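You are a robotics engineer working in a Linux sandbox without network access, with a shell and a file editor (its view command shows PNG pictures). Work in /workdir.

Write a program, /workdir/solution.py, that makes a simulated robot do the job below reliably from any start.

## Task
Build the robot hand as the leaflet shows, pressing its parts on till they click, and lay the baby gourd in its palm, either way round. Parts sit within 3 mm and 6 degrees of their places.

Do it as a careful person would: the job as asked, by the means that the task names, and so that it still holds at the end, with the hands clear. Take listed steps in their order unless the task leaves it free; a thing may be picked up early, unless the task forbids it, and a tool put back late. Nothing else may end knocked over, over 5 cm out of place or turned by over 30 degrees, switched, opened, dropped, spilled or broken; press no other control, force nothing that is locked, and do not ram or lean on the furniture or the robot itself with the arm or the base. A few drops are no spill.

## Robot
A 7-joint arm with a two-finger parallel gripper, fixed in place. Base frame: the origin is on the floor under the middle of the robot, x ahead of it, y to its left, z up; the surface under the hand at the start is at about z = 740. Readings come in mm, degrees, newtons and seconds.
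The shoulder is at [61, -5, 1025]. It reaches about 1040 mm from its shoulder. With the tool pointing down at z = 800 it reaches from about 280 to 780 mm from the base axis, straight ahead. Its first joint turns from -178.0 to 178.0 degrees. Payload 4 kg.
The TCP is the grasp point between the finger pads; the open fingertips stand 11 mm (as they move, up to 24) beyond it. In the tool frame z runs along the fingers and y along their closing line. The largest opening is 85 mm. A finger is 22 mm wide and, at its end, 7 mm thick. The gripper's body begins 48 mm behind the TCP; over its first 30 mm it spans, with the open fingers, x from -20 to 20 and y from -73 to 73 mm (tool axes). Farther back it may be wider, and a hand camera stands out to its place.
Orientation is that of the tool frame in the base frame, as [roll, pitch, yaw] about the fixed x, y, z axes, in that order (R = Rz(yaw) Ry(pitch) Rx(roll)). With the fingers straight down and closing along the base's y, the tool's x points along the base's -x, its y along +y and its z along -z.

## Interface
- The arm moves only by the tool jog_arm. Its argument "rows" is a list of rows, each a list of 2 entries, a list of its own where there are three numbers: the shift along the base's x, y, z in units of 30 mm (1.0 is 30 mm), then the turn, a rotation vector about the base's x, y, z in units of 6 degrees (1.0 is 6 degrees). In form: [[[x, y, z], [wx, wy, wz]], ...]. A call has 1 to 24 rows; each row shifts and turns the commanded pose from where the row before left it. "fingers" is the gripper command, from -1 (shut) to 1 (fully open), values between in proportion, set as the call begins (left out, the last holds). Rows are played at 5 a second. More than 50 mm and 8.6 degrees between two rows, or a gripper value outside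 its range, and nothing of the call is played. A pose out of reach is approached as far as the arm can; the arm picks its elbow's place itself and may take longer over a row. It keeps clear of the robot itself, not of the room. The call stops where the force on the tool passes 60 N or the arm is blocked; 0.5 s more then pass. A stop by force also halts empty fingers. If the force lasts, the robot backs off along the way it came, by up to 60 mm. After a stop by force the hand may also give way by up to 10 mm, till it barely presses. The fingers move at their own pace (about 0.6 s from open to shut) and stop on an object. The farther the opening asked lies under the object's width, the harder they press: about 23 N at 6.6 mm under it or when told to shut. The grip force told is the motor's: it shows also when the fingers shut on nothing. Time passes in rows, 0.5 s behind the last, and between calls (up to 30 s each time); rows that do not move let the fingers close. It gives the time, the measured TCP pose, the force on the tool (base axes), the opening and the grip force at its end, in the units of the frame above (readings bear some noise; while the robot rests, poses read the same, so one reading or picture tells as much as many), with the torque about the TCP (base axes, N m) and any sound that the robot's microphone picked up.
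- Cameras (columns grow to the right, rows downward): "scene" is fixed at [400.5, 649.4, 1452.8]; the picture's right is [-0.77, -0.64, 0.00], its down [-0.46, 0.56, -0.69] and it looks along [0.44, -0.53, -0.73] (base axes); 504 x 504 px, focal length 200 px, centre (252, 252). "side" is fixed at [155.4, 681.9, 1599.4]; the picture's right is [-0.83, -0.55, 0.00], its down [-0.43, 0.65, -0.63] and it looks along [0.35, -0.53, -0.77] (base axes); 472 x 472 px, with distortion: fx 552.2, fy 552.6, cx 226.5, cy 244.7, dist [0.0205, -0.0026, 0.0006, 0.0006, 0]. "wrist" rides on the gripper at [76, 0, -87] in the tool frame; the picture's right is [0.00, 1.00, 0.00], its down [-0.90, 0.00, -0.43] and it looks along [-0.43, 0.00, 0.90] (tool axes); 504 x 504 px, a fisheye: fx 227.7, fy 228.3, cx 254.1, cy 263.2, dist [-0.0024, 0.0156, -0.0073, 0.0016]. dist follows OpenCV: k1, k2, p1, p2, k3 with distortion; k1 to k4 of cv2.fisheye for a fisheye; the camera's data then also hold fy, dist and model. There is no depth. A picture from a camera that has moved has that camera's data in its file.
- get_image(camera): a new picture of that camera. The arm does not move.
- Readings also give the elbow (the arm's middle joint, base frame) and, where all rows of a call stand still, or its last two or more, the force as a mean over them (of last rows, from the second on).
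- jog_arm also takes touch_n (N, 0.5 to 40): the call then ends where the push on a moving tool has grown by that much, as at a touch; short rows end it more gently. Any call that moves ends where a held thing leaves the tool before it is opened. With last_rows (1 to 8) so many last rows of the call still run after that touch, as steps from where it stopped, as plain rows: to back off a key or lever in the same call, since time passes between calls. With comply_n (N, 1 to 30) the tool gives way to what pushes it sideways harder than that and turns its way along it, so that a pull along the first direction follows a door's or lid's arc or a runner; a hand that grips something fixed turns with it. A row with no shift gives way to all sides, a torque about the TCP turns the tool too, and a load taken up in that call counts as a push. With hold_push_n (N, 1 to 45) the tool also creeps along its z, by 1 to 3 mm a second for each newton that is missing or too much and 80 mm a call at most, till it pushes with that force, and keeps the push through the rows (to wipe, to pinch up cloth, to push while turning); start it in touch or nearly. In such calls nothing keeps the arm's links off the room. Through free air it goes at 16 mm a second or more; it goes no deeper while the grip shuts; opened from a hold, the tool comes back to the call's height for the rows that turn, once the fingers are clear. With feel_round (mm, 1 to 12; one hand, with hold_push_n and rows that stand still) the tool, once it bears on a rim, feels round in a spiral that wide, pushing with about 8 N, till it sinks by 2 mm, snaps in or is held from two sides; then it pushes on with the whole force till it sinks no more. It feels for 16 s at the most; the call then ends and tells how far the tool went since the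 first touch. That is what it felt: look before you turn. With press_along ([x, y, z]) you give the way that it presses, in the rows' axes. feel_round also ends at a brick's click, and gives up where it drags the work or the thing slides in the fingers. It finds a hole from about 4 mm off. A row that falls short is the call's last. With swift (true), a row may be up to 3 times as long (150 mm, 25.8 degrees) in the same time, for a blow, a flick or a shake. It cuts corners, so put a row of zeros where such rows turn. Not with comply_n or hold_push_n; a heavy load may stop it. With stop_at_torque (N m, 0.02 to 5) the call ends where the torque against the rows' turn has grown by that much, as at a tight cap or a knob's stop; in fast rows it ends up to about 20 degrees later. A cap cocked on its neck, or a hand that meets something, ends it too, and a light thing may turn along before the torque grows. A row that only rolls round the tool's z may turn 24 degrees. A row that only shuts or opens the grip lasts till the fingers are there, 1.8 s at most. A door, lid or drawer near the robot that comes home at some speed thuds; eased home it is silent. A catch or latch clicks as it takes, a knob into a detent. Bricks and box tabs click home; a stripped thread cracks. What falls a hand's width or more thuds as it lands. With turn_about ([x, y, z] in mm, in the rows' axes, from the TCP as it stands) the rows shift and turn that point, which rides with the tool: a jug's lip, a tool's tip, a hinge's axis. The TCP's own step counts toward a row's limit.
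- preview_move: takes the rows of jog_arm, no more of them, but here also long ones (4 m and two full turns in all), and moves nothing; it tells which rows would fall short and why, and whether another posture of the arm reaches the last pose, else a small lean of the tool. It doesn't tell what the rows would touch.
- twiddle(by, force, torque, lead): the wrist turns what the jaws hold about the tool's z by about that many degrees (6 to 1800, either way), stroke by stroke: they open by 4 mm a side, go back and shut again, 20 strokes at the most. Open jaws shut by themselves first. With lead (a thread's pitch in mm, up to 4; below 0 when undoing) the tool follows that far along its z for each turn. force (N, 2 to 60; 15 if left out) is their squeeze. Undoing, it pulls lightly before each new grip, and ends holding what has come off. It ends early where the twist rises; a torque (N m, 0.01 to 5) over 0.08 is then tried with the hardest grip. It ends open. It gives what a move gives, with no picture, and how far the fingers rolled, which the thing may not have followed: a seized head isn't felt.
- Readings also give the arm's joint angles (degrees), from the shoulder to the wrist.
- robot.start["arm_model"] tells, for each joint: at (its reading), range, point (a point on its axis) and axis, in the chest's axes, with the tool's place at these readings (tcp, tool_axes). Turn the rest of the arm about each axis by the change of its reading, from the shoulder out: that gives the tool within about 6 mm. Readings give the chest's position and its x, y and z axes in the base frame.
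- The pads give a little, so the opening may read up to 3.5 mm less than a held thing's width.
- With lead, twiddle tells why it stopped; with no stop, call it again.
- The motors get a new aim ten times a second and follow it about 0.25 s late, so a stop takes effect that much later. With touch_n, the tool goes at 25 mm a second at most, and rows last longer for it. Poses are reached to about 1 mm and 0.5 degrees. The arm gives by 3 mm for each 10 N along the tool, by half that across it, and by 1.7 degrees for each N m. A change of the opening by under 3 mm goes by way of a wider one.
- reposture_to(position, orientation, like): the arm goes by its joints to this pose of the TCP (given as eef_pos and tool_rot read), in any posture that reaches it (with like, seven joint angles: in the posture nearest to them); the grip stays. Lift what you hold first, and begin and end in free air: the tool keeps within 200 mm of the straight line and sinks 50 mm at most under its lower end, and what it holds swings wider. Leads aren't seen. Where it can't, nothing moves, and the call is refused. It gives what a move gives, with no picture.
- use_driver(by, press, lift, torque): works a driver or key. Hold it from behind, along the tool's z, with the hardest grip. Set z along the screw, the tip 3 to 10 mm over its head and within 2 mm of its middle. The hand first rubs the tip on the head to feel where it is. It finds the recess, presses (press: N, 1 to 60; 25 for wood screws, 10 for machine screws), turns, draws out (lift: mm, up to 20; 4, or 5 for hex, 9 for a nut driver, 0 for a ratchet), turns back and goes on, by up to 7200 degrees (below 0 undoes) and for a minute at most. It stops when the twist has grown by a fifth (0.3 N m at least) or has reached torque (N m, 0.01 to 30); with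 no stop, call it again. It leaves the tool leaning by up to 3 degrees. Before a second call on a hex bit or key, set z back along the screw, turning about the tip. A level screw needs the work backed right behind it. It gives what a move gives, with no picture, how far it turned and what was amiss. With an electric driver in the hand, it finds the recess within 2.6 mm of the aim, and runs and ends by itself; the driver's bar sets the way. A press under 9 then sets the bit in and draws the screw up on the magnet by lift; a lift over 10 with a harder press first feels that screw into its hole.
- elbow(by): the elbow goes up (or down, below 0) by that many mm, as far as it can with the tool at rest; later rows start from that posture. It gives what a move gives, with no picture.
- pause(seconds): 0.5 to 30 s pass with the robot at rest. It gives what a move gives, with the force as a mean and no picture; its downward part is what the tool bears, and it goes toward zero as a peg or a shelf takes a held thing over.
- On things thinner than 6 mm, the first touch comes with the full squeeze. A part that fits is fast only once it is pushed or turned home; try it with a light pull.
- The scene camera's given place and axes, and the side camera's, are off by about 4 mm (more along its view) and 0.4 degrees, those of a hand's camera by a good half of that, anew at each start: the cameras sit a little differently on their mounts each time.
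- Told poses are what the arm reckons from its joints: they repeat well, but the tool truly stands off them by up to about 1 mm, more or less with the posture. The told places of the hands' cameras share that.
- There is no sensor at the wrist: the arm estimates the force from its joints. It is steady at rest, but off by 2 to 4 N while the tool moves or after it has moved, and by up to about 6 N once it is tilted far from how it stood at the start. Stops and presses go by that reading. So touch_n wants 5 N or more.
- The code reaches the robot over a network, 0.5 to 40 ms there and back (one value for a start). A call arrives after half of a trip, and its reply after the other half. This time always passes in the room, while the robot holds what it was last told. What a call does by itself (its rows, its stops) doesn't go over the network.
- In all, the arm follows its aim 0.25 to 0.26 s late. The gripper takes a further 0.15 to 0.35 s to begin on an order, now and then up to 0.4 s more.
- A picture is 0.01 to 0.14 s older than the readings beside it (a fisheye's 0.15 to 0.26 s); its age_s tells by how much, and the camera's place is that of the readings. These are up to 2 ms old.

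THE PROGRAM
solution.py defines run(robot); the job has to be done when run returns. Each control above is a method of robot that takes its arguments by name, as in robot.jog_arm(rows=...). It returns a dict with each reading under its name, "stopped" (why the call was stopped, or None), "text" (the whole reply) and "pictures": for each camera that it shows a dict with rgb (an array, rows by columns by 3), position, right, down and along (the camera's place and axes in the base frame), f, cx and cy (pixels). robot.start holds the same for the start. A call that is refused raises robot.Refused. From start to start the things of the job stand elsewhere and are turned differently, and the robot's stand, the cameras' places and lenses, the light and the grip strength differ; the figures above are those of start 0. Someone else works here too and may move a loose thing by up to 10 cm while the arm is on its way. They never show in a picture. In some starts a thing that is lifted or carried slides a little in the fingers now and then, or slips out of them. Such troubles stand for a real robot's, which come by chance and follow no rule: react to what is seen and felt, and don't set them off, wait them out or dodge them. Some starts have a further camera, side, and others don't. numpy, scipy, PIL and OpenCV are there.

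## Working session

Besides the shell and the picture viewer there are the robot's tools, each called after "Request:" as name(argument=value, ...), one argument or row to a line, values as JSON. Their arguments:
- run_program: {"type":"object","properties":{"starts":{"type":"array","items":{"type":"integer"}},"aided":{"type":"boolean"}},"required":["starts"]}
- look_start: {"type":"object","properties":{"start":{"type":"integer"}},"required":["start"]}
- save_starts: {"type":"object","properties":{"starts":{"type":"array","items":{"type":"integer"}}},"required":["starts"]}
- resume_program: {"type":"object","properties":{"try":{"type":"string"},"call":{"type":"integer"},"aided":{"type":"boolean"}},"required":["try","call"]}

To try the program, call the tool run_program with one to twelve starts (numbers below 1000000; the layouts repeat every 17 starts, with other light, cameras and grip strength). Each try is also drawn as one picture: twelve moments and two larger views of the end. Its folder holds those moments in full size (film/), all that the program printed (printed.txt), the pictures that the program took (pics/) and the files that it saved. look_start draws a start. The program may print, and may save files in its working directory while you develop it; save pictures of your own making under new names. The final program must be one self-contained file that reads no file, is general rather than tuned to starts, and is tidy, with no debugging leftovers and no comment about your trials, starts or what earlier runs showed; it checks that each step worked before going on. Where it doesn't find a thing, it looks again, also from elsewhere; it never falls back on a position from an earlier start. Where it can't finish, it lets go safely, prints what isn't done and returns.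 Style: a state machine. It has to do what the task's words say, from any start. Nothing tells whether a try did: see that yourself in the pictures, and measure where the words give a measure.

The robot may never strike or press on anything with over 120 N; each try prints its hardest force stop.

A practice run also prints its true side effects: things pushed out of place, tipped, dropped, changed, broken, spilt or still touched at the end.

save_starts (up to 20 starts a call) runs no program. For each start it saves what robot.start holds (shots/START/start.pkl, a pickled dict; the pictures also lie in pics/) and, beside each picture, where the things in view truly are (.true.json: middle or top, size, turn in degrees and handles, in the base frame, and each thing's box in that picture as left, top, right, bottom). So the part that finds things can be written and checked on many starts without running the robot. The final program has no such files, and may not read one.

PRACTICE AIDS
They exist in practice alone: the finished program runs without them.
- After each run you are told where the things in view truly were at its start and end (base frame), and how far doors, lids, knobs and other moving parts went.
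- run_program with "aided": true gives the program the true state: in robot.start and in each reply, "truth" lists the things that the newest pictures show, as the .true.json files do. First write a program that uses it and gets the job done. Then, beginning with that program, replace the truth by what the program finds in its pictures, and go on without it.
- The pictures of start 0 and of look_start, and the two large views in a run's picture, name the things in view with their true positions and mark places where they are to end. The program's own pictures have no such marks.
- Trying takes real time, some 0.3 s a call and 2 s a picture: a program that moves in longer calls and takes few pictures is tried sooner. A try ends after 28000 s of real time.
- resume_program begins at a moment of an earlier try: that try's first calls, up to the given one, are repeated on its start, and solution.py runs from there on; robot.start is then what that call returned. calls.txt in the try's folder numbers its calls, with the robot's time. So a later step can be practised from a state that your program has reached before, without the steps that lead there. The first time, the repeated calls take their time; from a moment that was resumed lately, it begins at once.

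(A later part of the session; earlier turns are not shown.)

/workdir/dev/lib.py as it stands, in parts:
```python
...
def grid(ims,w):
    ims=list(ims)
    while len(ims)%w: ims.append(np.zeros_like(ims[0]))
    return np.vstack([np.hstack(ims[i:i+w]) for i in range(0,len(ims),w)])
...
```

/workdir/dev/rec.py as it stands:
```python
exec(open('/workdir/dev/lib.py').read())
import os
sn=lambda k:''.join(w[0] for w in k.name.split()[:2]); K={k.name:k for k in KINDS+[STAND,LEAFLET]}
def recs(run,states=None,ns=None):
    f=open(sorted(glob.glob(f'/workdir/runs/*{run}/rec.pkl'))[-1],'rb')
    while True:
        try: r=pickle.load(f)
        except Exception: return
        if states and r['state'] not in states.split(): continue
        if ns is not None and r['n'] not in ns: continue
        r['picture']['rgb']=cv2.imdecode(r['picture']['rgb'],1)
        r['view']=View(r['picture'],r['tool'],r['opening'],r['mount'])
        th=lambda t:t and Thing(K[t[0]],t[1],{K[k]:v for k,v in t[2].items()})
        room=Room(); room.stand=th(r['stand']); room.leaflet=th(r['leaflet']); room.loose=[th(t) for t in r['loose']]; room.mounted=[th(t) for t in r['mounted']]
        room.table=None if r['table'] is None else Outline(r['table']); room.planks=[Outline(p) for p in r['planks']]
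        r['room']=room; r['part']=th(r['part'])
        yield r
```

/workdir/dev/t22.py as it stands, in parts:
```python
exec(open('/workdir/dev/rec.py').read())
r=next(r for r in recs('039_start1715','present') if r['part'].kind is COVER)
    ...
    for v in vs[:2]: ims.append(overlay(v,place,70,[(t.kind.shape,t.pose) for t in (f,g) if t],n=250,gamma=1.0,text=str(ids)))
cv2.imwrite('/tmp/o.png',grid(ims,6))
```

```bash
cd /workdir && cat src/80_job.py
```

```text
# ---------------------------------------------------------------------------
# The job, as a state machine: each state is a method that returns the next one
# ---------------------------------------------------------------------------

TRAVEL_Z = TABLE_Z + 65.0
OVER_CATCH = 3.5        # so high over its seat, a part is on its peg but can't click yet
PRESS_OFFSETS = [(0, 0), (0, 2.5), (0, -2.5), (2.5, 0), (-2.5, 0)]


class Hopeless(Exception):
    """The job can't be finished."""


class Builder:
    def __init__(self, robot):
        self.arm, self.room = Arm(robot), Room()
        self.tries = Counter()          # how often each activity has been tried for each step
        self.sample_view = None         # shows what the open gripper hides
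        self.views = []                 # the views from which the last thing was measured
        self.part = None                # the thing being fetched
        self.plan = None
        self.held = None                # the part's pose in the tool frame
        self.failed_grasps = []
        self.earlier_snaps = 0          # those heard before the part came to its seat
        self.earlier_pops = 0           # those heard before this step of the leaflet
        self.pops_at_rub = 0            # those heard before a motor was last rubbed home
        self.popped_piles = set()
        self.making_room = False        # the part is fetched only because it is in the way
        self.had_setback = False        # in this step of the leaflet
        self.may_have_fallen = False    # a part went missing, and the stand hasn't been searched since

    def run(self):
        state = self.overview
        while state:
            try:
                state = state()
            except (Setback, self.arm.robot.Refused) as trouble:
                print(f"Setback: {trouble}")
                state = self.recover
            except Hopeless as reason:
                print(f"Stopped: {reason}. Not done: {', '.join(step.kind.name for step in self.steps)}.")
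                state = self.give_up

    # -- helpers --------------------------------------------------------------

    @property
    def steps(self):
        """What is still to be mounted, next first."""
        return [step for step in STEPS if not any(thing.step is step for thing in self.room.mounted)]

    @property
    def wanted(self):
        return self.steps[0].kind

    @property
    def seat(self):
        return self.room.stand.pose @ self.steps[0].seat

    @property
    def target(self):
        """Where the held part is to be let go; a seat goes along with the stand."""
        return self.room.stand.pose @ self.plan.target if self.plan.final else self.plan.target

    @property
    def has_clicked(self):
        return self.arm.snaps > self.earlier_snaps

    @property
    def open_catches(self):
        """How many of the mounted parts have, by the sounds, come out of their catches."""
        return sum(thing.kind.clicks for thing in self.room.mounted) - self.arm.snaps + self.arm.pops

    def count(self, activity, limit):
        """Counts a try at an activity, and tells how many went before it."""
        key = activity, len(self.steps)
        self.tries[key] += 1
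        if self.tries[key] > limit:
            raise Hopeless(f"{activity} took too many tries")
        return self.tries[key] - 1

    def surplus(self, kind):
        return sum(thing.kind is kind for thing in self.room.loose) - sum(step.kind is kind for step in self.steps)

    def may_be_wanted(self, thing):
        """Whether a thing may have been mistaken for its kind, of which there are too many."""
        return self.surplus(thing.kind) > 0 and not (thing.inspected and thing.upright)

    def may_lean_on_stand(self, thing):
        """Whether a thing may have come to rest in a way that it never would on the open table."""
        return self.had_setback and not thing.upright and self.room.is_by_stand(thing.centre)

    def is_clear(self, pose, opening):
        points = gripper_points(round(opening))
        if self.held is not None:
            points = np.vstack([points, apply(self.held, self.part.kind.shape.skin)])
        points = apply(pose, points)
        return points[:, 2].min() > TRAVEL_Z and self.room.clearance(points) > 20

    def travel(self, goal, opening=FULL_OPENING):
        """Goes to a pose through free air and comes to rest; empty fingers take the opening once they are clear."""
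        arm = self.arm
        openings = [arm.opening, opening] if self.held is None and abs(opening - arm.opening) > 1 else [arm.opening]
        path = route(arm.pose, arm.spin, goal, lambda pose: all(self.is_clear(pose, each) for each in openings))
        if len(openings) > 1 and arm.follow(path[:1]):
            arm.set_fingers(opening)
        if not arm.follow(path, rest=2) or np.greater(gap(arm.pose, goal), (6, 4)).any():
            raise Setback(arm.reading["stopped"] or "the arm fell short of its goal")

    def look_from(self, pose):
        raised = (drawn_in(shift(rise * UP) @ pose) for rise in range(0, 400, 20))
        return self.look_from_first(raised)

    def look_from_first(self, poses):
        for pose in poses:
            if self.is_clear(pose, FULL_OPENING):
                self.travel(pose)
                return self.arm.look()
        raise Setback("there is no room to look from")

    def look_at(self, target, offset, radius):
        """A wrist view of all within a radius of the target, from as near to target + offset as can be."""
        eye, camera, options = target + offset, self.arm.mount[:3, 3], []
        rim = target + np.insert(radius * ring(8), 2, 0, axis=1)
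        for twist, lean, rise in itertools.product(range(-150, 151, 30), (0, 20, 40), (0, 30, 70, 140, 240)):
            pose = from_polar(bearing(eye - SHOULDER), 0, 0, twist, 0, -lean)
            pose = drawn_in(shift(eye + rise * UP - apply(pose, camera)) @ pose)
            hidden = 1 - self.sample_view.shows(apply(self.sample_view.tool @ inverse(pose), rim)).mean()
            miss = np.linalg.norm(apply(pose, camera) - eye)
            cost = strain(pose) + 12 * hidden + miss / 20 + lean / 30 + abs(twist - self.arm.spin) / 60
            if cost < np.inf:
                options.append((cost, pose))
        return self.look_from_first(pose for _, pose in sorted(options, key=lambda option: option[0]))

    def look_round(self, target, radius, phase=0.0, count=3):
        """Views of a target from all round it."""
        angles = bearing(target - SHOULDER) + phase + (np.arange(count) + 0.5) * 360 / count
        offsets = np.array([apply(yawed(angle), (75 + radius / 2, 0, 145 + radius / 2)) for angle in angles])
        nearest = np.linalg.norm(target + offsets - (self.arm.pose @ self.arm.mount)[:3, 3], axis=1).argmin()
        return [self.look_at(target, offset, radius) for offset in np.roll(offsets, -nearest, 0)]

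    def check_grip(self):
        if self.arm.opening < 6:
            raise Setback(f"the {self.part.kind.name} slipped out")

    def carry(self, height):
        """Brings the part so high over its target and looks how it now sits in the fingers."""
        arm, kind = self.arm, self.part.kind
        self.travel(drawn_in(shift(height * UP) @ self.target @ inverse(self.held)))
        self.check_grip()
        view = arm.look()
        self.part.pose = fit_held(view, kind.shape, arm.pose @ self.held, 13 if kind is GOURD else 2.6)
        self.held = inverse(arm.pose) @ self.part.pose
        return view

    def let_go(self, opening, rise=HOVER):
        arm = self.arm
        arm.ease_off()
        arm.set_fingers(opening)
        self.held = None
        arm.follow([drawn_in(backed_off(arm.pose, distance)) for distance in (0.6 * rise, rise)], speed=70, rest=2)

    def reach_in(self, grasp):
        """Brings the empty fingers to a mounted part."""
        self.travel(drawn_in(backed_off(grasp.tool, HOVER)), grasp.opening)
        if not self.arm.follow([grasp.tool], speed=25, rest=2, touch_n=9):
            raise Setback("the fingers met something on their way into the hand")
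        self.arm.settle(grasp.tool)

    def nip_home(self, grasp):
        """Pinches a mounted part from the side and bears down on it."""
        arm, self.earlier_snaps = self.arm, self.arm.snaps
        self.reach_in(grasp)
        arm.set_fingers(0)
        taken = 0 if self.has_clicked else arm.edge_on(-1.3 * UP, 4)
        arm.follow([shift(1.3 * max(0, taken - 1) * UP) @ arm.pose], rest=1)
        arm.set_fingers(grasp.opening)
        arm.follow([backed_off(arm.pose, HOVER)], speed=50, rest=2)

    def rub_home(self, grasp):
        """Strokes down the side of a mounted part with the shut fingers' tips."""
        arm, inward = self.arm, unit(grasp.tool[:3, 2] * (1, 1, 0))
        self.reach_in(grasp)
        self.pops_at_rub = arm.pops
        arm.settle(shift((RUB_GAP - 2) * inward) @ grasp.tool)
        arm.edge_on(inward - 0.6 * UP, 9)
        clear = shift(-14 * inward) @ arm.pose
        arm.follow([clear, backed_off(clear, HOVER)], speed=40, rest=2)

    # -- states: finding things -----------------------------------------------

    def overview(self):
        """Finds the table and the large things on it from high up."""
        attempt = self.count("finding the stand and the leaflet", 4)
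        self.arm.rise_to_ready()
        azimuths = np.linspace(-60, 60, 4 + attempt) * (1 if self.arm.pose[1, 3] < 0 else -1)
        self.views = [self.look_from(from_polar(azimuth, 470 + 30 * attempt, HIGH_Z, 0, 0, -15))
                      for azimuth in azimuths]
        self.sample_view = self.sample_view or self.views[-1]
        map_table(self.views, self.room)
        return self.calibrate if self.room.stand and self.room.leaflet else self.overview

    def calibrate(self):
        """Measures the stand's pose, and with it how the wrist camera sits on its mount."""
        room, offset = self.room, self.room.stand.centre - SHOULDER
        views = [self.look_from(from_polar(bearing(offset), np.hypot(*offset[:2]), z, twist) @ shift(-55, 0, 0))
                 for twist, z in ((135, 930), (45, 860), (-45, 930), (-135, 860))]
        mount, pose = calibrate(views, room.stand.pose, room.mounted)
        if edge_share(views, STAND.shape, pose, room.mounted) < 0.42:
            return self.overview
        self.arm.mount = mount
        for view in self.views:
            view.remount(mount)
        map_table(self.views, room)
        room.place_stand(pose)
        return self.survey if self.held is None else self.present

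    def survey(self):
        """Looks over the whole table, from other places each time, and lists the loose parts anew."""
        attempt = self.count(f"looking for the {self.wanted.name}", 3)
        views = []
        for radius, lean in ((330, 0), (500, 0), (660, 10)):
            pitch = np.degrees(220 / (radius + 76))
            poses = [from_polar(azimuth, radius - 25 * attempt, 900 + 25 * attempt, 0, 0, -lean * (1 + attempt))
                     for azimuth in np.arange(-115 + 0.4 * pitch * attempt, 115, pitch)]
            poses = [pose for pose in poses if self.room.table.outside((pose @ self.arm.mount)[:3, 3]) < 50]
            if self.arm.pose[1, 3] > 0:
                poses.reverse()
            views += [self.look_from(pose) for pose in poses]
        self.room.planks = [find_plank(views, plank.corners) for plank in self.room.planks]
        self.room.loose = []
        update_room(views, Grid(SHOULDER + (300, 0, 0), 950, 4.0), self.room)
        self.may_have_fallen = attempt > 0
        return self.choose

    def choose(self):
        """Picks the part for the next step of the leaflet."""
        self.making_room = False
        if self.open_catches > 0 and not any(step.kind.clicks for step in self.steps):
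            return self.firm_up
        if not self.steps:
            return self.finish
        if self.may_have_fallen and self.surplus(self.wanted) < 0:
            return self.search_stand
        loose = self.room.loose
        candidates = [thing for thing in loose if thing.kind is self.wanted] or list(filter(self.may_be_wanted, loose))
        if not candidates:
            return self.survey
        self.part = min(candidates, key=lambda thing: (thing.merits[thing.kind] - thing.merits.get(self.wanted, 0),
                                                       not thing.upright,
                                                       np.linalg.norm(thing.centre - self.seat[:3, 3])))
        return self.inspect

    def inspect(self):
        """Looks closely at the chosen part and at what lies round it."""
        attempt = self.count(f"inspecting the {self.wanted.name}", 24)
        room, place = self.room, self.part.centre
        self.views = self.look_round(place, self.part.kind.shape.radius, 40 * attempt)
        room.loose = [thing for thing in room.loose if thing is not self.part]
        found = update_room(self.views, Grid(place, 190, 4.0), room)
        self.part = min(found, key=lambda thing: np.linalg.norm(thing.centre - place), default=None)
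        if (self.part is None or np.linalg.norm(self.part.centre - place) > 30
                or min(presence(view, self.part, room) for view in self.views) < -0.1):
            self.may_have_fallen |= room.is_by_stand(place)
            return self.choose
        self.part.inspected = True
        if self.making_room:
            return self.make_plan
        if self.part.kind is not self.wanted and not self.may_be_wanted(self.part):
            return self.choose
        if self.may_lean_on_stand(self.part) and self.count("doubting how a part lies", 24) % 3 < 2:
            room.loose.remove(self.part)
            return self.search_stand
        return self.make_plan

    def search_stand(self):
        """Looks for the wanted part on the stand and close by it."""
        attempt = self.count(f"searching the stand for the {self.wanted.name}", 16)
        room, self.may_have_fallen = self.room, False
        self.views = self.look_round(room.stand.centre, 80, 25 * attempt, 6)
        self.part = find_fallen(self.views, self.wanted, room)
        if self.part:
            self.views += self.look_round(self.part.centre, self.wanted.shape.radius, 40 * attempt)
            self.part = find_fallen(self.views, self.wanted, room)
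        if self.part is None:
            update_room(self.views, Grid(room.stand.centre, 260, 4.0), room)
            return self.choose
        room.loose.append(self.part)
        return self.make_plan

    # -- states: moving a part ------------------------------------------------

    def make_plan(self):
        """Plans to mount the part if it can be taken for that as it lies, else to fetch it into the open."""
        room, part, self.plan = self.room, self.part, None
        options = mountings(room, part.kind, self.seat) if part.kind is self.wanted else []
        if part.upright and (part.certain or self.count(f"making sure of the {part.kind.name}", 24)):
            self.plan = plan_mounting(room, part, options, self.failed_grasps)
        self.plan = self.plan or plan_fetching(room, part, [hold for _, hold, _ in options], self.failed_grasps)
        return self.pick if self.plan else self.make_room

    def make_room(self):
        """Turns to a neighbour of a part that the fingers can't get at."""
        attempt = self.count(f"getting at the {self.wanted.name}", 5)
        others = sorted((thing for thing in self.room.loose if thing is not self.part),
                        key=lambda thing: np.linalg.norm(thing.centre - self.part.centre) - thing.kind.shape.radius)
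        near = [thing for thing in others if np.linalg.norm(thing.centre - self.part.centre) < 130]
        self.failed_grasps = []
        if near:
            self.part, self.making_room = near[attempt % len(near)], True
        return self.inspect

    def pick(self):
        """Takes the part, after a last look that it is still there."""
        arm, room, part, grasp = self.arm, self.room, self.part, self.plan.grasp
        self.travel(drawn_in(backed_off(grasp.tool, HOVER)), grasp.opening)
        pose = confirm_pose(arm.look(), self.views, part, room)
        if pose is None:
            return self.inspect
        tool, part.pose = pose @ inverse(part.pose) @ grasp.tool, pose
        if not arm.follow([drawn_in(backed_off(tool, 35)), tool], speed=25, rest=1, touch_n=9):
            self.failed_grasps.append(grasp.tool)
            raise Setback(f"the fingers met something on their way to the {part.kind.name}")
        arm.settle(tool)
        arm.set_fingers(0)
        if abs(arm.opening - grasp.hold.grip.width) > (5 if self.plan.final else 10):
            self.failed_grasps.append(grasp.tool)
            self.let_go(grasp.opening)
            return self.inspect
        miss = inverse(arm.pose) @ tool
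        self.held = (shift(miss[:3, 3] * (1, 0, 1)) @ turn(turn_between(np.eye(4), miss) * (0, 1, 0))
                     @ inverse(grasp.hold.tool))
        room.loose.remove(part)
        arm.follow([drawn_in(shift(max(35, part.kind.entry) * UP) @ arm.pose)], speed=80)
        self.check_grip()
        return self.present if self.plan.final else self.set_down

    def put_back(self):
        """Chooses where to set down the held part, so as to take it anew."""
        self.count(f"getting a good grip on the {self.part.kind.name}", 6)
        plan = plan_putting_back(self.room, self.part, self.plan.grasp, self.held)
        if plan is None:
            raise Hopeless(f"there is no room to put down the {self.part.kind.name}")
        self.plan = plan
        return self.set_down

    def set_down(self):
        """Lowers the held part onto the table, to be taken anew from there."""
        arm, part = self.arm, self.part
        self.carry(30)
        drop = part.pose[2, 3] - self.room.lowered(part.kind.shape, part.pose)[2, 3]
        arm.follow([shift(-drop * UP) @ arm.pose], speed=15, touch_n=8)
        part.pose, self.making_room = arm.pose @ self.held, False
        self.room.loose.append(part)
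        self.let_go(release_opening(self.plan.grasp.hold))
        return self.inspect

    def present(self):
        """Carries the part over its seat, and looks at the grip and whether the stand is where it was."""
        room, kind = self.room, self.part.kind
        view = self.carry(kind.entry + 18)
        if not is_in_place([view], room.stand, [*room.mounted, self.part]):
            if self.count("checking the stand's place", 20) < 2:
                return self.overview
        slip = self.plan.grasp.hold.tool @ self.held
        has_slid = np.greater(gap(slip, np.eye(4)), (12, 15) if kind is GOURD else (6, 5)).any()
        is_turned = kind is FINGER[1] and is_back_to_front(view, kind.shape, self.part.pose)
        if has_slid or is_turned:
            if self.count("checking the grip", 20) < 2:
                return self.put_back
            self.held = inverse(self.plan.grasp.hold.tool)
        return self.lay if kind is GOURD else self.press

    def press(self):
        """Presses the part onto its seat; where it sticks, the next try is a little to one side.

        Clicking in the fingers, a part tugs at those below it, so on a pile that has popped it is let go first.
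        """
        arm, kind = self.arm, self.part.kind
        attempt = self.count(f"pressing on the {kind.name}", 3 * len(PRESS_OFFSETS)) % len(PRESS_OFFSETS)
        tool = self.target @ shift(PRESS_OFFSETS[attempt], 0) @ inverse(self.held)
        above, deep_enough, self.earlier_snaps = shift(kind.entry * UP) @ tool, tool[2, 3] + 3, arm.snaps
        if arm.follow([above], speed=25, rest=1, touch_n=9):
            arm.settle(above)
        self.check_grip()
        if self.steps[0].pile in self.popped_piles:
            arm.follow([shift(OVER_CATCH * UP) @ tool], speed=12, rest=2)
            deep_enough = tool[2, 3] + OVER_CATCH + 1.5
            if arm.pose[2, 3] > deep_enough:
                arm.wiggle(2.0)
        if arm.pose[2, 3] > deep_enough:
            arm.push_down()
        if self.has_clicked or arm.pose[2, 3] <= deep_enough:
            self.let_go(self.plan.grasp.hold.grip.width + 12, 45)
            return self.push_home
        arm.ease_off()
        arm.follow([shift((above[2, 3] + 18 - arm.pose[2, 3]) * UP) @ arm.pose], speed=40)
        self.check_grip()
        return self.put_back if attempt == len(PRESS_OFFSETS) - 1 else self.present

    def push_home(self):
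        """Presses on the part's top with shut fingers, if it has still to click."""
        arm, kind = self.arm, self.part.kind
        if kind.clicks and not self.has_clicked:
            start, fingertips = arm.pose, apply(arm.pose, (0, 0, tip_reach(0)))
            arm.set_fingers(0)
            arm.settle(shift(apply(self.target, kind.shape.top + 5 * UP) - fingertips) @ start)
            arm.edge_on(-1.3 * UP, 10)
            arm.follow([shift(25 * UP) @ arm.pose], speed=70, rest=1)
        return self.tick_off if self.has_clicked else self.verify

    def lay(self):
        """Lowers the gourd between the fingertips and the thumb, into the pad's hollow."""
        arm, tool = self.arm, self.target @ inverse(self.held)
        swerve = -GOURD_SWERVE * self.room.stand.pose[:3, 1]
        arm.settle(shift(swerve + GOURD.entry * UP) @ tool)
        arm.follow([shift(swerve + 15 * UP) @ tool, shift(-3 * UP) @ tool], speed=15, touch_n=6)
        self.check_grip()
        if arm.pose[2, 3] > tool[2, 3] + 10:
            arm.follow([shift(swerve + GOURD.entry * UP) @ tool], speed=40)
            return self.put_back
        self.let_go(arm.opening + 7, 80)
        return self.verify

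    def verify(self):
        """Looks from all round whether a part that gave no click is on its seat."""
        attempt = self.count(f"getting the {self.wanted.name} onto its seat", 6)
        room, part = self.room, self.part
        part.pose = self.target
        self.views = self.look_round(part.centre, part.kind.shape.radius, 40 * attempt)
        pose = pose_nearby(self.views, part, room.mounted, 0.45)
        if pose is None:
            self.may_have_fallen = True
            return self.review
        if np.less(gap(pose, part.pose), np.multiply(TOLERANCE, 1 + attempt // 3)).all():
            return self.tick_off
        part.pose = pose
        room.loose.append(part)
        return self.make_plan

    def tick_off(self):
        step = self.steps[0]
        if self.arm.pops > self.earlier_pops:
            self.popped_piles.add(step.pile)
        self.room.mounted.append(Thing(step.kind, self.target, step=step))
        self.failed_grasps, self.had_setback, self.earlier_pops = [], False, self.arm.pops
        return self.choose

    # -- states: trouble, and the end -----------------------------------------

    def recover(self):
        """Gets clear, and goes on with the part if it is still held, else looks where it went."""
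        self.count("recovering from setbacks", 15)
        arm, pose, self.had_setback = self.arm, self.arm.pose, True
        arm.follow([drawn_in(backed_off(pose, 40))], speed=60, rest=3)
        if arm.is_twisted:
            arm.rise_to_ready()
        if self.held is None:
            return self.choose if self.room.loose or self.room.mounted else self.overview
        if arm.opening > 6:
            return self.put_back
        self.room.tumbled.add(self.part.kind)
        self.part.pose, self.held = self.room.lowered(self.part.kind.shape, pose @ self.held), None
        return self.search_stand if self.room.is_by_stand(self.part.centre) else self.inspect

    def firm_up(self):
        """Presses home again what may have popped.

        A motor is the likeliest to have done so, but it comes last, as a click above it would pop it anew.
        """
        attempt = self.count("pressing home what has popped", 12)
        arm, room = self.arm, self.room
        suspects = [thing for thing in room.mounted
                    if thing.kind in FINGER + THUMB and (thing.step.pile in self.popped_piles or attempt == 4)]
        for thing in suspects:
            due_to_motor = 1 if arm.pops > self.pops_at_rub else 0
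            if thing.kind not in MOTORS and self.open_catches > due_to_motor and (grasp := plan_nip(room, thing)):
                self.nip_home(grasp)
        for thing in suspects:
            if thing.kind in MOTORS and self.open_catches > 0 and (grasp := plan_rub(room, thing)):
                self.rub_home(grasp)
        if self.open_catches > 0 and attempt >= 6:
            print("A pop was heard, but no part clicks when it is pressed again.")
            arm.snaps += self.open_catches
        return self.review if self.open_catches > 0 else self.choose

    def review(self):
        """Looks at the top of each pile, and at what is under it if that top isn't in its place."""
        attempt = self.count("checking the hand", 12)
        room = self.room
        views = self.look_round(room.stand.centre + 70 * UP, 70, 35 * attempt, 4)
        sound_piles = set()
        for thing in room.mounted[::-1]:
            others = [other for other in room.mounted if other is not thing]
            if thing.step.pile in sound_piles or is_in_place(views, thing, others):
                sound_piles.add(thing.step.pile)
            else:
                room.mounted, self.may_have_fallen = others, True
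        return self.choose

    def finish(self):
        self.arm.follow([drawn_in(shift(80 * UP) @ self.arm.pose)], rest=2)
        print("The hand is built and holds the gourd.")

    def give_up(self):
        """Sets down what is held, if it can, and takes the gripper clear."""
        arm = self.arm
        with contextlib.suppress(Setback, arm.robot.Refused):
            if self.held is not None and (plan := plan_putting_back(self.room, self.part, self.plan.grasp, self.held)):
                self.plan = plan
                self.set_down()
        if self.held is not None:
            arm.follow([shift((TABLE_Z - arm.pose[2, 3]) * UP) @ arm.pose], speed=25, touch_n=8)
            self.let_go(arm.opening + 8)
        arm.follow([drawn_in(shift(60 * UP) @ arm.pose)], speed=70)


def run(robot):
    Builder(robot).run()
```

```bash
cd /workdir && cat src/60_recognise.py; cat dev/lib.py | head -50; cat dev/inject.py; cat dev/tail.py
```

```text
# ---------------------------------------------------------------------------
# Telling what lies at a spot, and how
# ---------------------------------------------------------------------------

# How much each colour class in a picture speaks for a surface. Metal that faces sideways mirrors the table.
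LIKENESS = {
    #          table  wood black  grey light orange green
    "black":  (-1.0, -1.0, 1.0, 0.5, -0.3, -0.3, -0.3),
    "grey":   (-1.0, -1.0, 0.5, 1.0, 0.4, -0.3, -0.5),
    "pale":   (-1.0, -0.5, -0.3, 0.8, 1.0, -0.5, -0.5),
    "metal":  (-1.0, -0.8, -0.3, 0.3, 1.0, -0.3, -0.3),
    "mirror": (0.0, 0.0, -0.3, 0.3, 0.7, -0.3, 0.0),
    "orange": (-1.0, -1.0, -0.5, -0.5, -0.5, 1.2, -0.5),
    "green":  (-1.0, -1.0, -0.3, -0.3, -0.3, -0.5, 1.0),
    "paper":  (-9.0, -3.0, 1.0, 1.0, 1.0, 1.0, 1.0),
}
SURFACES = list(LIKENESS)


@lru_cache(maxsize=None)
def skin_of(shape, stride):
    """Every so many points of a shape's faces, with their areas and the numbers of their surfaces."""
    surfaces = np.array([SURFACES.index(colour) for colour in shape.skin_colours[::stride]])
    return np.float32(shape.skin[::stride]), np.float32(shape.skin_areas[::stride] * stride), surfaces


def cast(points, eye, level):
    """Where the sight lines through the points meet a level plane."""
    return eye + (points - eye) * (eye[2] - level) / np.maximum(eye[2] - points[..., 2:], 20)


def unexplained(view, grid, level, room, known):
    """The colour classes on a level plane; blank where known things show, or the floor."""
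    telling = grid.footprint(cast(np.insert(room.table.corners, 2, TABLE_Z, axis=1), view.eye, level))
    for thing in known:
        telling &= ~grid.footprint(cast(thing.corners, view.eye, level), 15 if thing.kind is LEAFLET else 1.5)
    return view.classes(grid.points(level)) * telling[..., None]


class Spot:
    """What some views show round a place, besides the known things."""

    def __init__(self, views, centre, half, cell, room, known):
        self.views, self.level, self.grid = views, centre[2], Grid(centre, half, cell)
        likeness = np.float32(list(LIKENESS.values()))
        self.evidence = [(likeness @ unexplained(view, self.grid, self.level, room, known).reshape(-1, 7).T).ravel()
                         for view in views]

    def scores(self, shape, poses, steps=((0, 0),), stride=1):
        """The area that bears out the shape less that against it, for each pose and shift in cells."""
        skin, areas, surfaces = skin_of(shape, stride)
        poses = np.float32(poses)
        points = skin @ poses[:, :3, :3].transpose(0, 2, 1) + poses[:, None, :3, 3]
        areas = areas @ poses[:, :3, :3].transpose(0, 2, 1)
        mirrors = (surfaces == SURFACES.index("metal")) & (unit(areas)[..., 2] < 0.6)
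        layers = np.where(mirrors, SURFACES.index("mirror"), surfaces) * self.grid.size ** 2
        offsets = np.array(steps) @ (1, self.grid.size)
        total = np.zeros((len(poses), len(offsets)))
        for view, evidence in zip(self.views, self.evidence):
            sight = np.float32(view.eye) - points
            facing = np.einsum("pni,pni->pn", sight, areas)
            pose_ids, point_ids = np.nonzero(facing > 0)
            drop = np.maximum(sight[pose_ids, point_ids, 2], 20)
            weights = facing[pose_ids, point_ids] * (view.eye[2] - self.level) ** 2 / drop ** 3
            cells = self.grid.cells(cast(points[pose_ids, point_ids], view.eye, self.level))
            weights *= ((cells >= 0) & (cells < self.grid.size)).all(1)
            index = layers[pose_ids, point_ids] + cells @ (1, self.grid.size)
            for k, offset in enumerate(offsets):
                total[:, k] += np.bincount(pose_ids, weights * evidence.take(index + offset, mode="clip"), len(poses))
        return total / len(self.views)

    def best_poses(self, shape, poses, count, pitch=3, span=2):
        """The likeliest few of the poses, each shifted to where it fits best, with their scores."""
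        steps = pitch * np.array(list(itertools.product(range(-span, span + 1), repeat=2)))
        scores = self.scores(shape, poses, steps, stride=3)
        best = []
        for i in np.argsort(-scores.max(1)):
            if all(np.sum(poses[i][:3, :3] * pose[:3, :3]) < 2.6 for _, pose in best):
                best.append((scores[i].max(), shift(self.grid.cell * steps[scores[i].argmax()], 0) @ poses[i]))
            if len(best) == count:
                break
        return best


def resting_poses(kind, place, room):
    """Ways in which a part may lie at a place: on any of its faces, or leaning on a plank's edge."""
    downhill = room.downhill(place, kind.shape.radius)
    leans = [np.eye(4)]
    if downhill is not None:
        leans += [turn(np.cross(UP, downhill) * rise / kind.shape.radius) for rise in (280, 560)]
    return [room.lowered(kind.shape, shift(place[:2], 0) @ lean @ yawed(yaw) @ rest @ shift(-kind.shape.centre))
            for lean in leans for rest in kind.rests for yaw in range(0, 180 if kind.reversible else 360, 15)]


def merit(spot, shape, pose):
    borne, whole = edge_support(spot.views, shape, pose)
    return spot.scores(shape, [pose])[0, 0] + 3.0 * (borne - 0.3 * whole)


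def levelled(shape, pose):
    """The pose stood upright about the shape's centre."""
    return frame(pose[:3, 1] * (1, 1, 0), UP, apply(pose, shape.centre)) @ shift(-shape.centre)


def fit_resting(views, kind, guess, room):
    """Fits a part from a guess. Gives its pose, and a penalty if it could hardly rest like that."""
    shape = kind.shape
    pose = fit_edges(views, shape, guess, (3, 2, 1.5), FLAT_STEPS)
    pose = fit_edges(views, shape, pose, (1.5, 1.2, 1, 0.8))
    if kind is GOURD:
        return frame(np.cross(UP, pose[:3, 0]), pose[:3, 2], pose[:3, 3]), 0.0
    if tilt_of(pose) < (30 if room.is_even(apply(pose, shape.edge_points)) else 3):
        return fit_edges(views, shape, room.lowered(shape, levelled(shape, pose)), (1.5, 1, 0.8), FLAT_STEPS), 0.0
    hovering = abs(room.lowered(shape, pose)[2, 3] - pose[2, 3])
    return pose, 20 * max(0, hovering - 2) + 5 * max(0, angle_between(pose[2, :3], guess[2, :3]) - 7)


def recognise(spot, seeds, room):
    """The thing that best explains a spot. The seeds give a place for each kind to be tried."""
    guesses = [(score, kind, pose) for kind, place in seeds.items()
               for score, pose in spot.best_poses(kind.shape, resting_poses(kind, place, room), 8)]
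    guesses.sort(key=lambda guess: -guess[0])
    fits = []
    for _, kind, guess in guesses[:20]:
        pose, penalty = fit_resting(spot.views, kind, guess, room)
        penalty += 250 * (tilt_of(pose) > 45 and kind not in room.tumbled)
        fits.append((merit(spot, kind.shape, pose) - penalty, kind, pose))
    fits.sort(key=lambda fit: fit[0])
    thing = Thing(*fits[-1][1:], {kind: value for value, kind, _ in fits})
    alike = [thing.pose @ yawed(yaw) for yaw in (0, 180 * thing.kind.reversible)]
    thing.certain = not any(value > 0.97 * fits[-1][0] for value, kind, pose in fits
                            if kind is not thing.kind or min(gap(pose, other)[1] for other in alike) > 45)
    return thing


def views_of_place(views, place, count=5):
    """The nearest views that show all round a place."""
    rim = place + np.insert(22 * ring(8), 2, 0, axis=1)
    return sorted((view for view in views if view.shows(rim).all()),
                  key=lambda view: np.linalg.norm(view.eye - place))[:count]


def filled_cells(views, grid, room):
    """The cells of a grid in which nearly all views agree that something unknown stands."""
    filled = np.zeros((grid.size, grid.size), bool)
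    for level in TABLE_Z + np.array([8, 16, 25, 34]):
        seen = foreign = 0
        for view in views:
            classes = unexplained(view, grid, level, room, room.things)
            nearness = (300 / np.linalg.norm(grid.points(level) - view.eye, axis=-1)) ** 2
            seen, foreign = seen + classes.sum(-1) * nearness, foreign + classes[..., BLACK:].sum(-1) * nearness
        filled |= foreign > 0.7 * seen + 0.15
    for thing in room.things:
        filled &= ~grid.footprint(thing.corners, 4)
    return filled & (room.table.outside(grid.points(0)) < -6)


def find_parts(views, grid, room):
    """The things that the views show on the table within a grid, besides those that the room knows."""
    filled = filled_cells(views, grid, room)
    found = []
    while (regions := grid.regions(filled, 12)) and len(found) < 40:
        region = regions[0]
        area = len(region) * grid.cell ** 2
        seeds = {kind: densest(region, kind.shape.radius) for kind in KINDS
                 if kind in FINGER + THUMB or area > 0.6 * kind.shape.radius ** 2}
        centre = np.append(np.mean(list(seeds.values()), 0), TABLE_Z + 20)
        near = views_of_place(views, centre)
        filled &= ~grid.footprint(seeds[FINGER[0]][None], 14)
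        if len(near) < 2:
            continue
        half = max(np.linalg.norm(place - centre[:2]) + kind.shape.radius for kind, place in seeds.items()) + 25
        thing = recognise(Spot(near, centre, half, 1.0, room, room.things + found), seeds, room)
        if thing.merits[thing.kind] > 200:
            found.append(thing)
            filled &= ~grid.footprint(thing.corners, 8)
    return found


def presence(view, thing, room):
    """How well one view bears out a loose thing where it is believed to be: about 1 at best, below 0 if not at all."""
    shape = thing.kind.shape
    others = [other for other in (room.stand, room.leaflet, *room.mounted) if other is not thing]
    spot = Spot([view], thing.centre, 1.6 * shape.radius, 1.5, room, others)
    score = spot.scores(shape, [thing.pose])[0, 0]
    spot.evidence = [abs(evidence) for evidence in spot.evidence]
    return (score + 20) / (spot.scores(shape, [thing.pose])[0, 0] + 20)


def confirm_pose(view, earlier_views, thing, room):
    """A thing's pose refined with one more view, or None if that view shows it to have moved."""
    shape, blockers = thing.kind.shape, [other for other in room.things if other is not thing]
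    alone = fit_edges([view], shape, thing.pose, (3, 2, 1.5, 1), FLAT_STEPS, blockers)
    least_share = 0.5 * edge_share(earlier_views, shape, thing.pose, blockers)
    if (presence(view, thing, room) < 0.3 or np.greater(gap(alone, thing.pose), (3.5, 6)).any()
            or edge_share([view], shape, alone, blockers) < least_share):
        return None
    return fit_edges([*earlier_views, view], shape, thing.pose, (1.5, 1, 0.8), FLAT_STEPS, blockers)


def update_room(views, grid, room):
    """Forgets the loose things that the views show to be gone, and adds those that are new."""
    def is_gone(thing):
        near = views_of_place(views, thing.centre, 3)
        return len(near) > 1 and np.mean([presence(view, thing, room) for view in near]) < -0.1

    room.loose = [thing for thing in room.loose if not is_gone(thing)]
    found = find_parts(views, grid, room)
    room.loose += found
    return found


def densest(places, radius):
    """The middle of the thickest cluster, of about that radius, among the places."""
    some = places[::len(places) // 150 + 1]
    near = np.linalg.norm(some[:, None] - places, axis=2) < radius
    return places[near[near.sum(1).argmax()]].mean(0)


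def map_table(views, room):
    """Finds the table, its planks, the leaflet and the stand in views from high up."""
    grid = Grid((450, 0), 1150, 4.0)
    classes = blended_classes(views, grid.points(PLANK_Z - 3))
    tables = grid.regions(classes[..., TABLE] + classes[..., WOOD] > 0.6, 20)
    if not tables:
        return
    room.table = Outline(tables[0])
    inside = room.table.outside(grid.points(0)) < -8
    room.planks = [find_plank(views, places) for places in grid.regions(inside & (classes[..., WOOD] > 0.5), 16)
                   if len(places) > 1000]
    dark = classes[..., BLACK] + classes[..., GREY]
    for places in grid.regions(cv2.blur(classes[..., LIGHT] * inside, (15, 15)) > 0.4, 80)[:1]:
        room.leaflet = find_leaflet(views, places, room)
        inside &= ~grid.footprint(room.leaflet.corners)
    for places in grid.regions(cv2.blur(dark * inside, (25, 25)) > 0.55, 40)[:1]:
        room.place_stand(find_stand(views, places.mean(0), room))


def find_plank(views, places):
    centre, (width, height), angle = cv2.minAreaRect(np.float32(places))
    pose = shift(centre, PLANK_Z) @ yawed(angle + 90 * (height > width))
    pose = fit_edges(views, PLANK_TOP, pose, (16, 12, 8, 5, 3, 3), FLAT_STEPS)
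    return Outline(apply(pose, PLANK_TOP.corners)[:, :2])


def find_leaflet(views, places, room):
    shape, centre = LEAFLET.shape, np.append(places.mean(0), TABLE_Z)
    spot = Spot(views, centre, 600, 4.0, room, [])
    poses = [shift(centre) @ yawed(bearing(centre) + yaw) @ shift(-120, 0, 0) for yaw in range(-60, 61, 3)]
    pose = spot.best_poses(shape, poses, 1, pitch=4, span=9)[0][1]
    pose = spot.best_poses(shape, [pose @ yawed(yaw) for yaw in range(-6, 7)], 1, pitch=1, span=6)[0][1]
    return Thing(LEAFLET, fit_edges(views, shape, pose, (12, 8, 5, 3), FLAT_STEPS))


def find_stand(views, place, room):
    shape = STAND.shape
    spot = Spot(views, np.append(place, TABLE_Z + 30), 200, 2.0, room, [])
    guesses = spot.best_poses(shape, [shift(place, TABLE_Z) @ yawed(yaw) for yaw in range(0, 360, 6)], 4, 2, 7)
    poses = [fit_edges(views, shape, pose, (8, 6, 4, 3, 2), FLAT_STEPS) for _, pose in guesses]
    return max(poses, key=lambda pose: edge_support(views, shape, pose)[0])


def calibrate(views, pose, blockers=()):
    """The wrist camera's mount and the stand's pose that together fit views of it from all round."""
    mount, drift = CAMERA_MOUNT, np.zeros(9)
    stiffness = np.array([0.1, 0.1, 0.1, 3, 3, 3, 300, 300, 300])
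    for reach in (4, 3, 2, 1.5, 1, 0.8, 0.8):
        pivot = pose[:3, 3]
        normal, pull = np.diag(stiffness), -stiffness * drift
        for view in views:
            view.remount(mount)
            match = EdgeMatch(view, STAND.shape, pose, reach, blockers)
            to_base = np.kron(np.eye(2), view.tool[:3, :3])
            rows = np.hstack([match.jacobian(pivot) @ FLAT_STEPS, -match.jacobian(view.eye) @ to_base])
            normal = normal + rows.T * match.weights() @ rows
            pull = pull + rows.T * match.weights() @ match.offsets
        step = np.linalg.solve(normal, pull)
        drift[3:] += step[3:]
        pose, mount = nudged(pose, FLAT_STEPS @ step[:3], pivot), nudged(mount, step[3:], mount[:3, 3])
    return mount, pose


import glob,pickle,json,time,sys
for _f in sorted(glob.glob('/workdir/src/*.py')): exec(compile(open(_f).read(),_f,'exec'))
np.set_printoptions(precision=2,suppress=True,linewidth=170)
def posed(l):
    T=shift(l['eef_pos']); T[:3,:3]=Rotation.from_euler('xyz',l['tool_rot'],degrees=True).as_matrix(); return T
def grid(ims,w):
    ims=list(ims)
    while len(ims)%w: ims.append(np.zeros_like(ims[0]))
    return np.vstack([np.hstack(ims[i:i+w]) for i in range(0,len(ims),w)])
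def overlay(view,centre,half,items=(),n=300,text=None,gamma=.6):
    c=view.project(np.array(centre,float)); r=half*view.focal[0]/np.linalg.norm(centre-view.eye); s=-n/2/r if view.fisheye else n/2/r
    M=np.array([[s,0,n/2-s*c[0]],[0,s,n/2-s*c[1]]])
    im=cv2.warpAffine(view.rgb[...,::-1],M,(n,n),flags=cv2.INTER_CUBIC); im=(255*(im/255.)**gamma).astype(np.uint8)
    for k,(shape,pose) in enumerate(items):
        i=shape.visible_edges(apply(inverse(pose),view.eye))
        for sg in (-.25,.25):
          for p in view.project(apply(pose,shape.edge_points[i]+sg*shape.edge_spans[i])):
            x,y=np.round(M@[*p,1]).astype(int)
            if 0<=x<n and 0<=y<n: im[y,x]=[(0,255,0),(0,0,255),(255,0,0)][k%3]
    if text: cv2.putText(im,text,(3,13),0,.42,(255,0,0),1,cv2.LINE_AA)
    return im
def load(s,run=None):
    f=sorted(glob.glob(f'/workdir/runs/{run or "01[012]"}_start{s}/out.pkl'))[-1]
    return pickle.load(open(f,'rb'))
def views_of(d,name,mount=CAMERA_MOUNT): return [View(o['picture'],o['tool'],o['opening'],mount) for o in d['out'] if o['name'] in name.split()]
def truths(d):
    seen={}
    for o in d['out']:
        t=o['truth']; t=t['things'] if isinstance(t,dict) else t
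        for x in t or []: seen[(x['name'],round(x['centre'][0]/4),round(x['centre'][1]/4))]=x
    return list(seen.values())

_survey=Builder.survey; _tick=Builder.tick_off
def _s(s):
    if not s.room.mounted:
        s.room.mounted.append(Thing(BOARD,s.seat,step=STEPS[0])); s.arm.snaps=1; s.had_setback=True; s.room.tumbled.add(COVER)
    return _survey(s)
def _t(s):
    _tick(s); raise Hopeless('dev test')
Builder.survey=_s; Builder.tick_off=_t


# ---- development logging (not part of the final program)
import pickle as _pk, time as _tm, traceback as _tb
_LOG=open('log.txt','w'); _REC=open('rec.pkl','wb'); _B=[None]; _N=[0]; _ST=['']; _T0=_tm.time(); _NC=[0]
np.set_printoptions(precision=1,suppress=True,linewidth=200)
def _log(*a): print(*a,file=_LOG,flush=True)
def _sn(k): return ''.join(w[0] for w in k.name.split()[:2])
def _th(t): return None if t is None else (t.kind.name,t.pose.copy(),{k.name:v for k,v in t.merits.items()})
class _Robot:
    def __init__(s,r): s.r=r; s.start=r.start; s.Refused=r.Refused
    def __getattr__(s,n):
        def call(**kw):
            l=getattr(s.r,n)(**kw); b=_B[0]; _NC[0]+=1
            if n=='get_image':
                p=dict(l['pictures'][kw['camera']]); p['rgb']=cv2.imencode('.png',p['rgb'],[cv2.IMWRITE_PNG_COMPRESSION,1])[1]; R=b.room
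                _pk.dump(dict(n=_N[0],state=_ST[0],picture=p,tool=b.arm.pose,opening=b.arm.opening,mount=b.arm.mount,truth=l.get('truth'),part=_th(b.part),held=b.held,target=b.target if b.plan else None,
                   stand=_th(R.stand),leaflet=_th(R.leaflet),loose=[_th(t) for t in R.loose],mounted=[_th(t) for t in R.mounted],table=R.table and R.table.corners,planks=[q.corners for q in R.planks]),_REC); _REC.flush()
                _log(f'      #{_NC[0]} pic',_N[0]); _N[0]+=1
            elif 'eef_pos' in l:
                ex=[x[:90] for x in l['text'].split('\n') if x.split(':')[0] not in ('time','eef_pos','tool_rot','ft_force','wrist_torque','grip_width','grip_force','joint angles','elbow','chest position','chest axes',"joints allow a turn about the tool's z of",'mean force')]
                _log(f'      #{_NC[0]}',len(kw.get('rows',[])),{k:(round(v,2) if isinstance(v,float) else v) for k,v in kw.items() if k in('fingers','touch_n','hold_push_n')} or '',l['time'],l['eef_pos'],l['tool_rot'],'F',l['ft_force'],'w',l['grip_width'],'J',[round(j) for j in l['joint angles']],*ex)
            return l
        return call
def _wrap(n):
    f=getattr(Builder,n)
    def g(s):
        _B[0]=s; _ST[0]=n; _log(f'{n} [{len(s.steps)} left] t={s.arm.reading["time"]} real={_tm.time()-_T0:.0f} cpu={_tm.process_time():.0f}')
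        r=f(s); p=s.part
        if n=='survey': _log('   ->',len(s.room.loose),[(_sn(t.kind),*t.centre[:2].round().astype(int).tolist(),round(tilt_of(t.pose))) for t in s.room.loose])
        if n=='inspect' and p: _log('   ->',p.kind.name,p.centre,'yaw',round(bearing(p.pose[:3,0]),1),'tilt',round(tilt_of(p.pose),1),[(_sn(k),int(m),round(gap(q,p.pose)[1])) for m,k,q in getattr(p,'fits',[])[::-1][:5]],'loose',len(s.room.loose))
        if n=='search_stand': _log('   ->',p and (p.kind.name,apply(inverse(s.room.stand.pose),p.centre),round(tilt_of(p.pose))))
        if n in('present',) and s.held is not None: _log('   -> slip',np.array(gap(s.plan.grasp.hold.tool@s.held,np.eye(4))))
        if n=='make_plan' and s.plan: g_=s.plan.grasp; _log('   ->','FINAL' if s.plan.final else 'FETCH','axis',np.array(g_.hold.grip.axis),'holdcost',g_.hold.cost,'tilt',round(angle_between(g_.tool[:3,2],-UP)),'skew',round(gap(g_.tool,p.pose@g_.hold.tool)[1]),'open',g_.opening,'cost',round(g_.cost,1),'target',s.target[:3,3],'tilt',round(angle_between((s.target@g_.hold.tool)[:3,2],-UP)))
        return r
    setattr(Builder,n,g)
for _n in 'overview calibrate survey choose inspect make_plan pick set_down present press clamp_home push_home lay verify recover finish put_back search_stand review make_room firm_up give_up'.split():
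    if hasattr(Builder,_n): _wrap(_n)
def run(robot):
    b=Builder(_Robot(robot))
    try: b.run()
    except Exception: _log(_tb.format_exc()); print(_tb.format_exc()[-700:])
    print('left',len(b.steps),'real',round(_tm.time()-_T0),'cpu',round(_tm.process_time()))
```

```bash
cd /workdir && export OMP_NUM_THREADS=1 OPENBLAS_NUM_THREADS=1 && cat > dev/t23.py <<'E'
exec(open('/workdir/dev/rec.py').read())
fs=sorted(glob.glob('/workdir/runs/042_start34012/pics/*_wrist.json'),key=lambda f:int(os.path.basename(f).split('_')[0]))
print(len(fs))
ims=[]
for i in range(76,len(fs)):
    im=cv2.imread(fs[i][:-4]+'png'); im=cv2.resize(im,(200,200),interpolation=cv2.INTER_AREA)
    cv2.putText(im,str(i),(2,14),0,.5,(0,255,255),1); ims.append(im)
cv2.imwrite('/tmp/o.png',grid(ims[:48],8))
E
python3 dev/t23.py; awk '{print $1,$2,$4}' runs/042_start34012/calls.txt | sed -n 250,330p | tr '\n' ';'
```

```text
170
250 443.4 jog_arm;251 443.4 get_image;252 445.5 jog_arm;253 445.5 get_image;254 448.5 jog_arm;255 448.6 get_image;256 450.5 jog_arm;257 452.6 jog_arm;258 455.8 jog_arm;259 455.8 get_image;260 458.6 jog_arm;261 459.7 jog_arm;262 461.7 jog_arm;263 462.8 jog_arm;264 465.4 jog_arm;265 465.4 get_image;266 468.3 jog_arm;267 470.3 jog_arm;268 472.2 jog_arm;269 473.0 jog_arm;270 474.9 jog_arm;271 477.2 jog_arm;272 477.2 get_image;273 479.0 jog_arm;274 479.1 get_image;275 481.5 jog_arm;276 481.5 get_image;277 484.2 jog_arm;278 487.8 jog_arm;279 487.8 get_image;280 490.8 jog_arm;281 492.7 jog_arm;282 493.8 jog_arm;283 496.1 jog_arm;284 498.1 jog_arm;285 500.5 jog_arm;286 503.0 jog_arm;287 503.0 get_image;288 506.1 jog_arm;289 506.1 get_image;290 507.9 jog_arm;291 507.9 get_image;292 510.7 jog_arm;293 510.8 get_image;294 512.9 jog_arm;295 513.0 get_image;296 517.4 jog_arm;297 517.4 get_image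;298 527.6 jog_arm;299 527.7 get_image;300 529.5 jog_arm;301 529.5 get_image;302 531.5 jog_arm;303 531.5 get_image;304 534.2 jog_arm;305 534.2 get_image;306 536.2 jog_arm;307 536.2 get_image;308 538.0 jog_arm;309 538.0 get_image;310 540.6 jog_arm;311 542.7 jog_arm;312 545.2 jog_arm;313 545.3 get_image;314 546.1 jog_arm;315 548.0 jog_arm;316 550.8 jog_arm;317 550.8 get_image;318 552.6 jog_arm;319 552.6 get_image;320 554.6 jog_arm;321 554.6 get_image;322 557.0 jog_arm;323 558.9 jog_arm;324 561.6 jog_arm;325 561.6 get_image;326 562.5 jog_arm;327 564.4 jog_arm;328 567.1 jog_arm;329 567.1 get_image;330 569.0 jog_arm;
```

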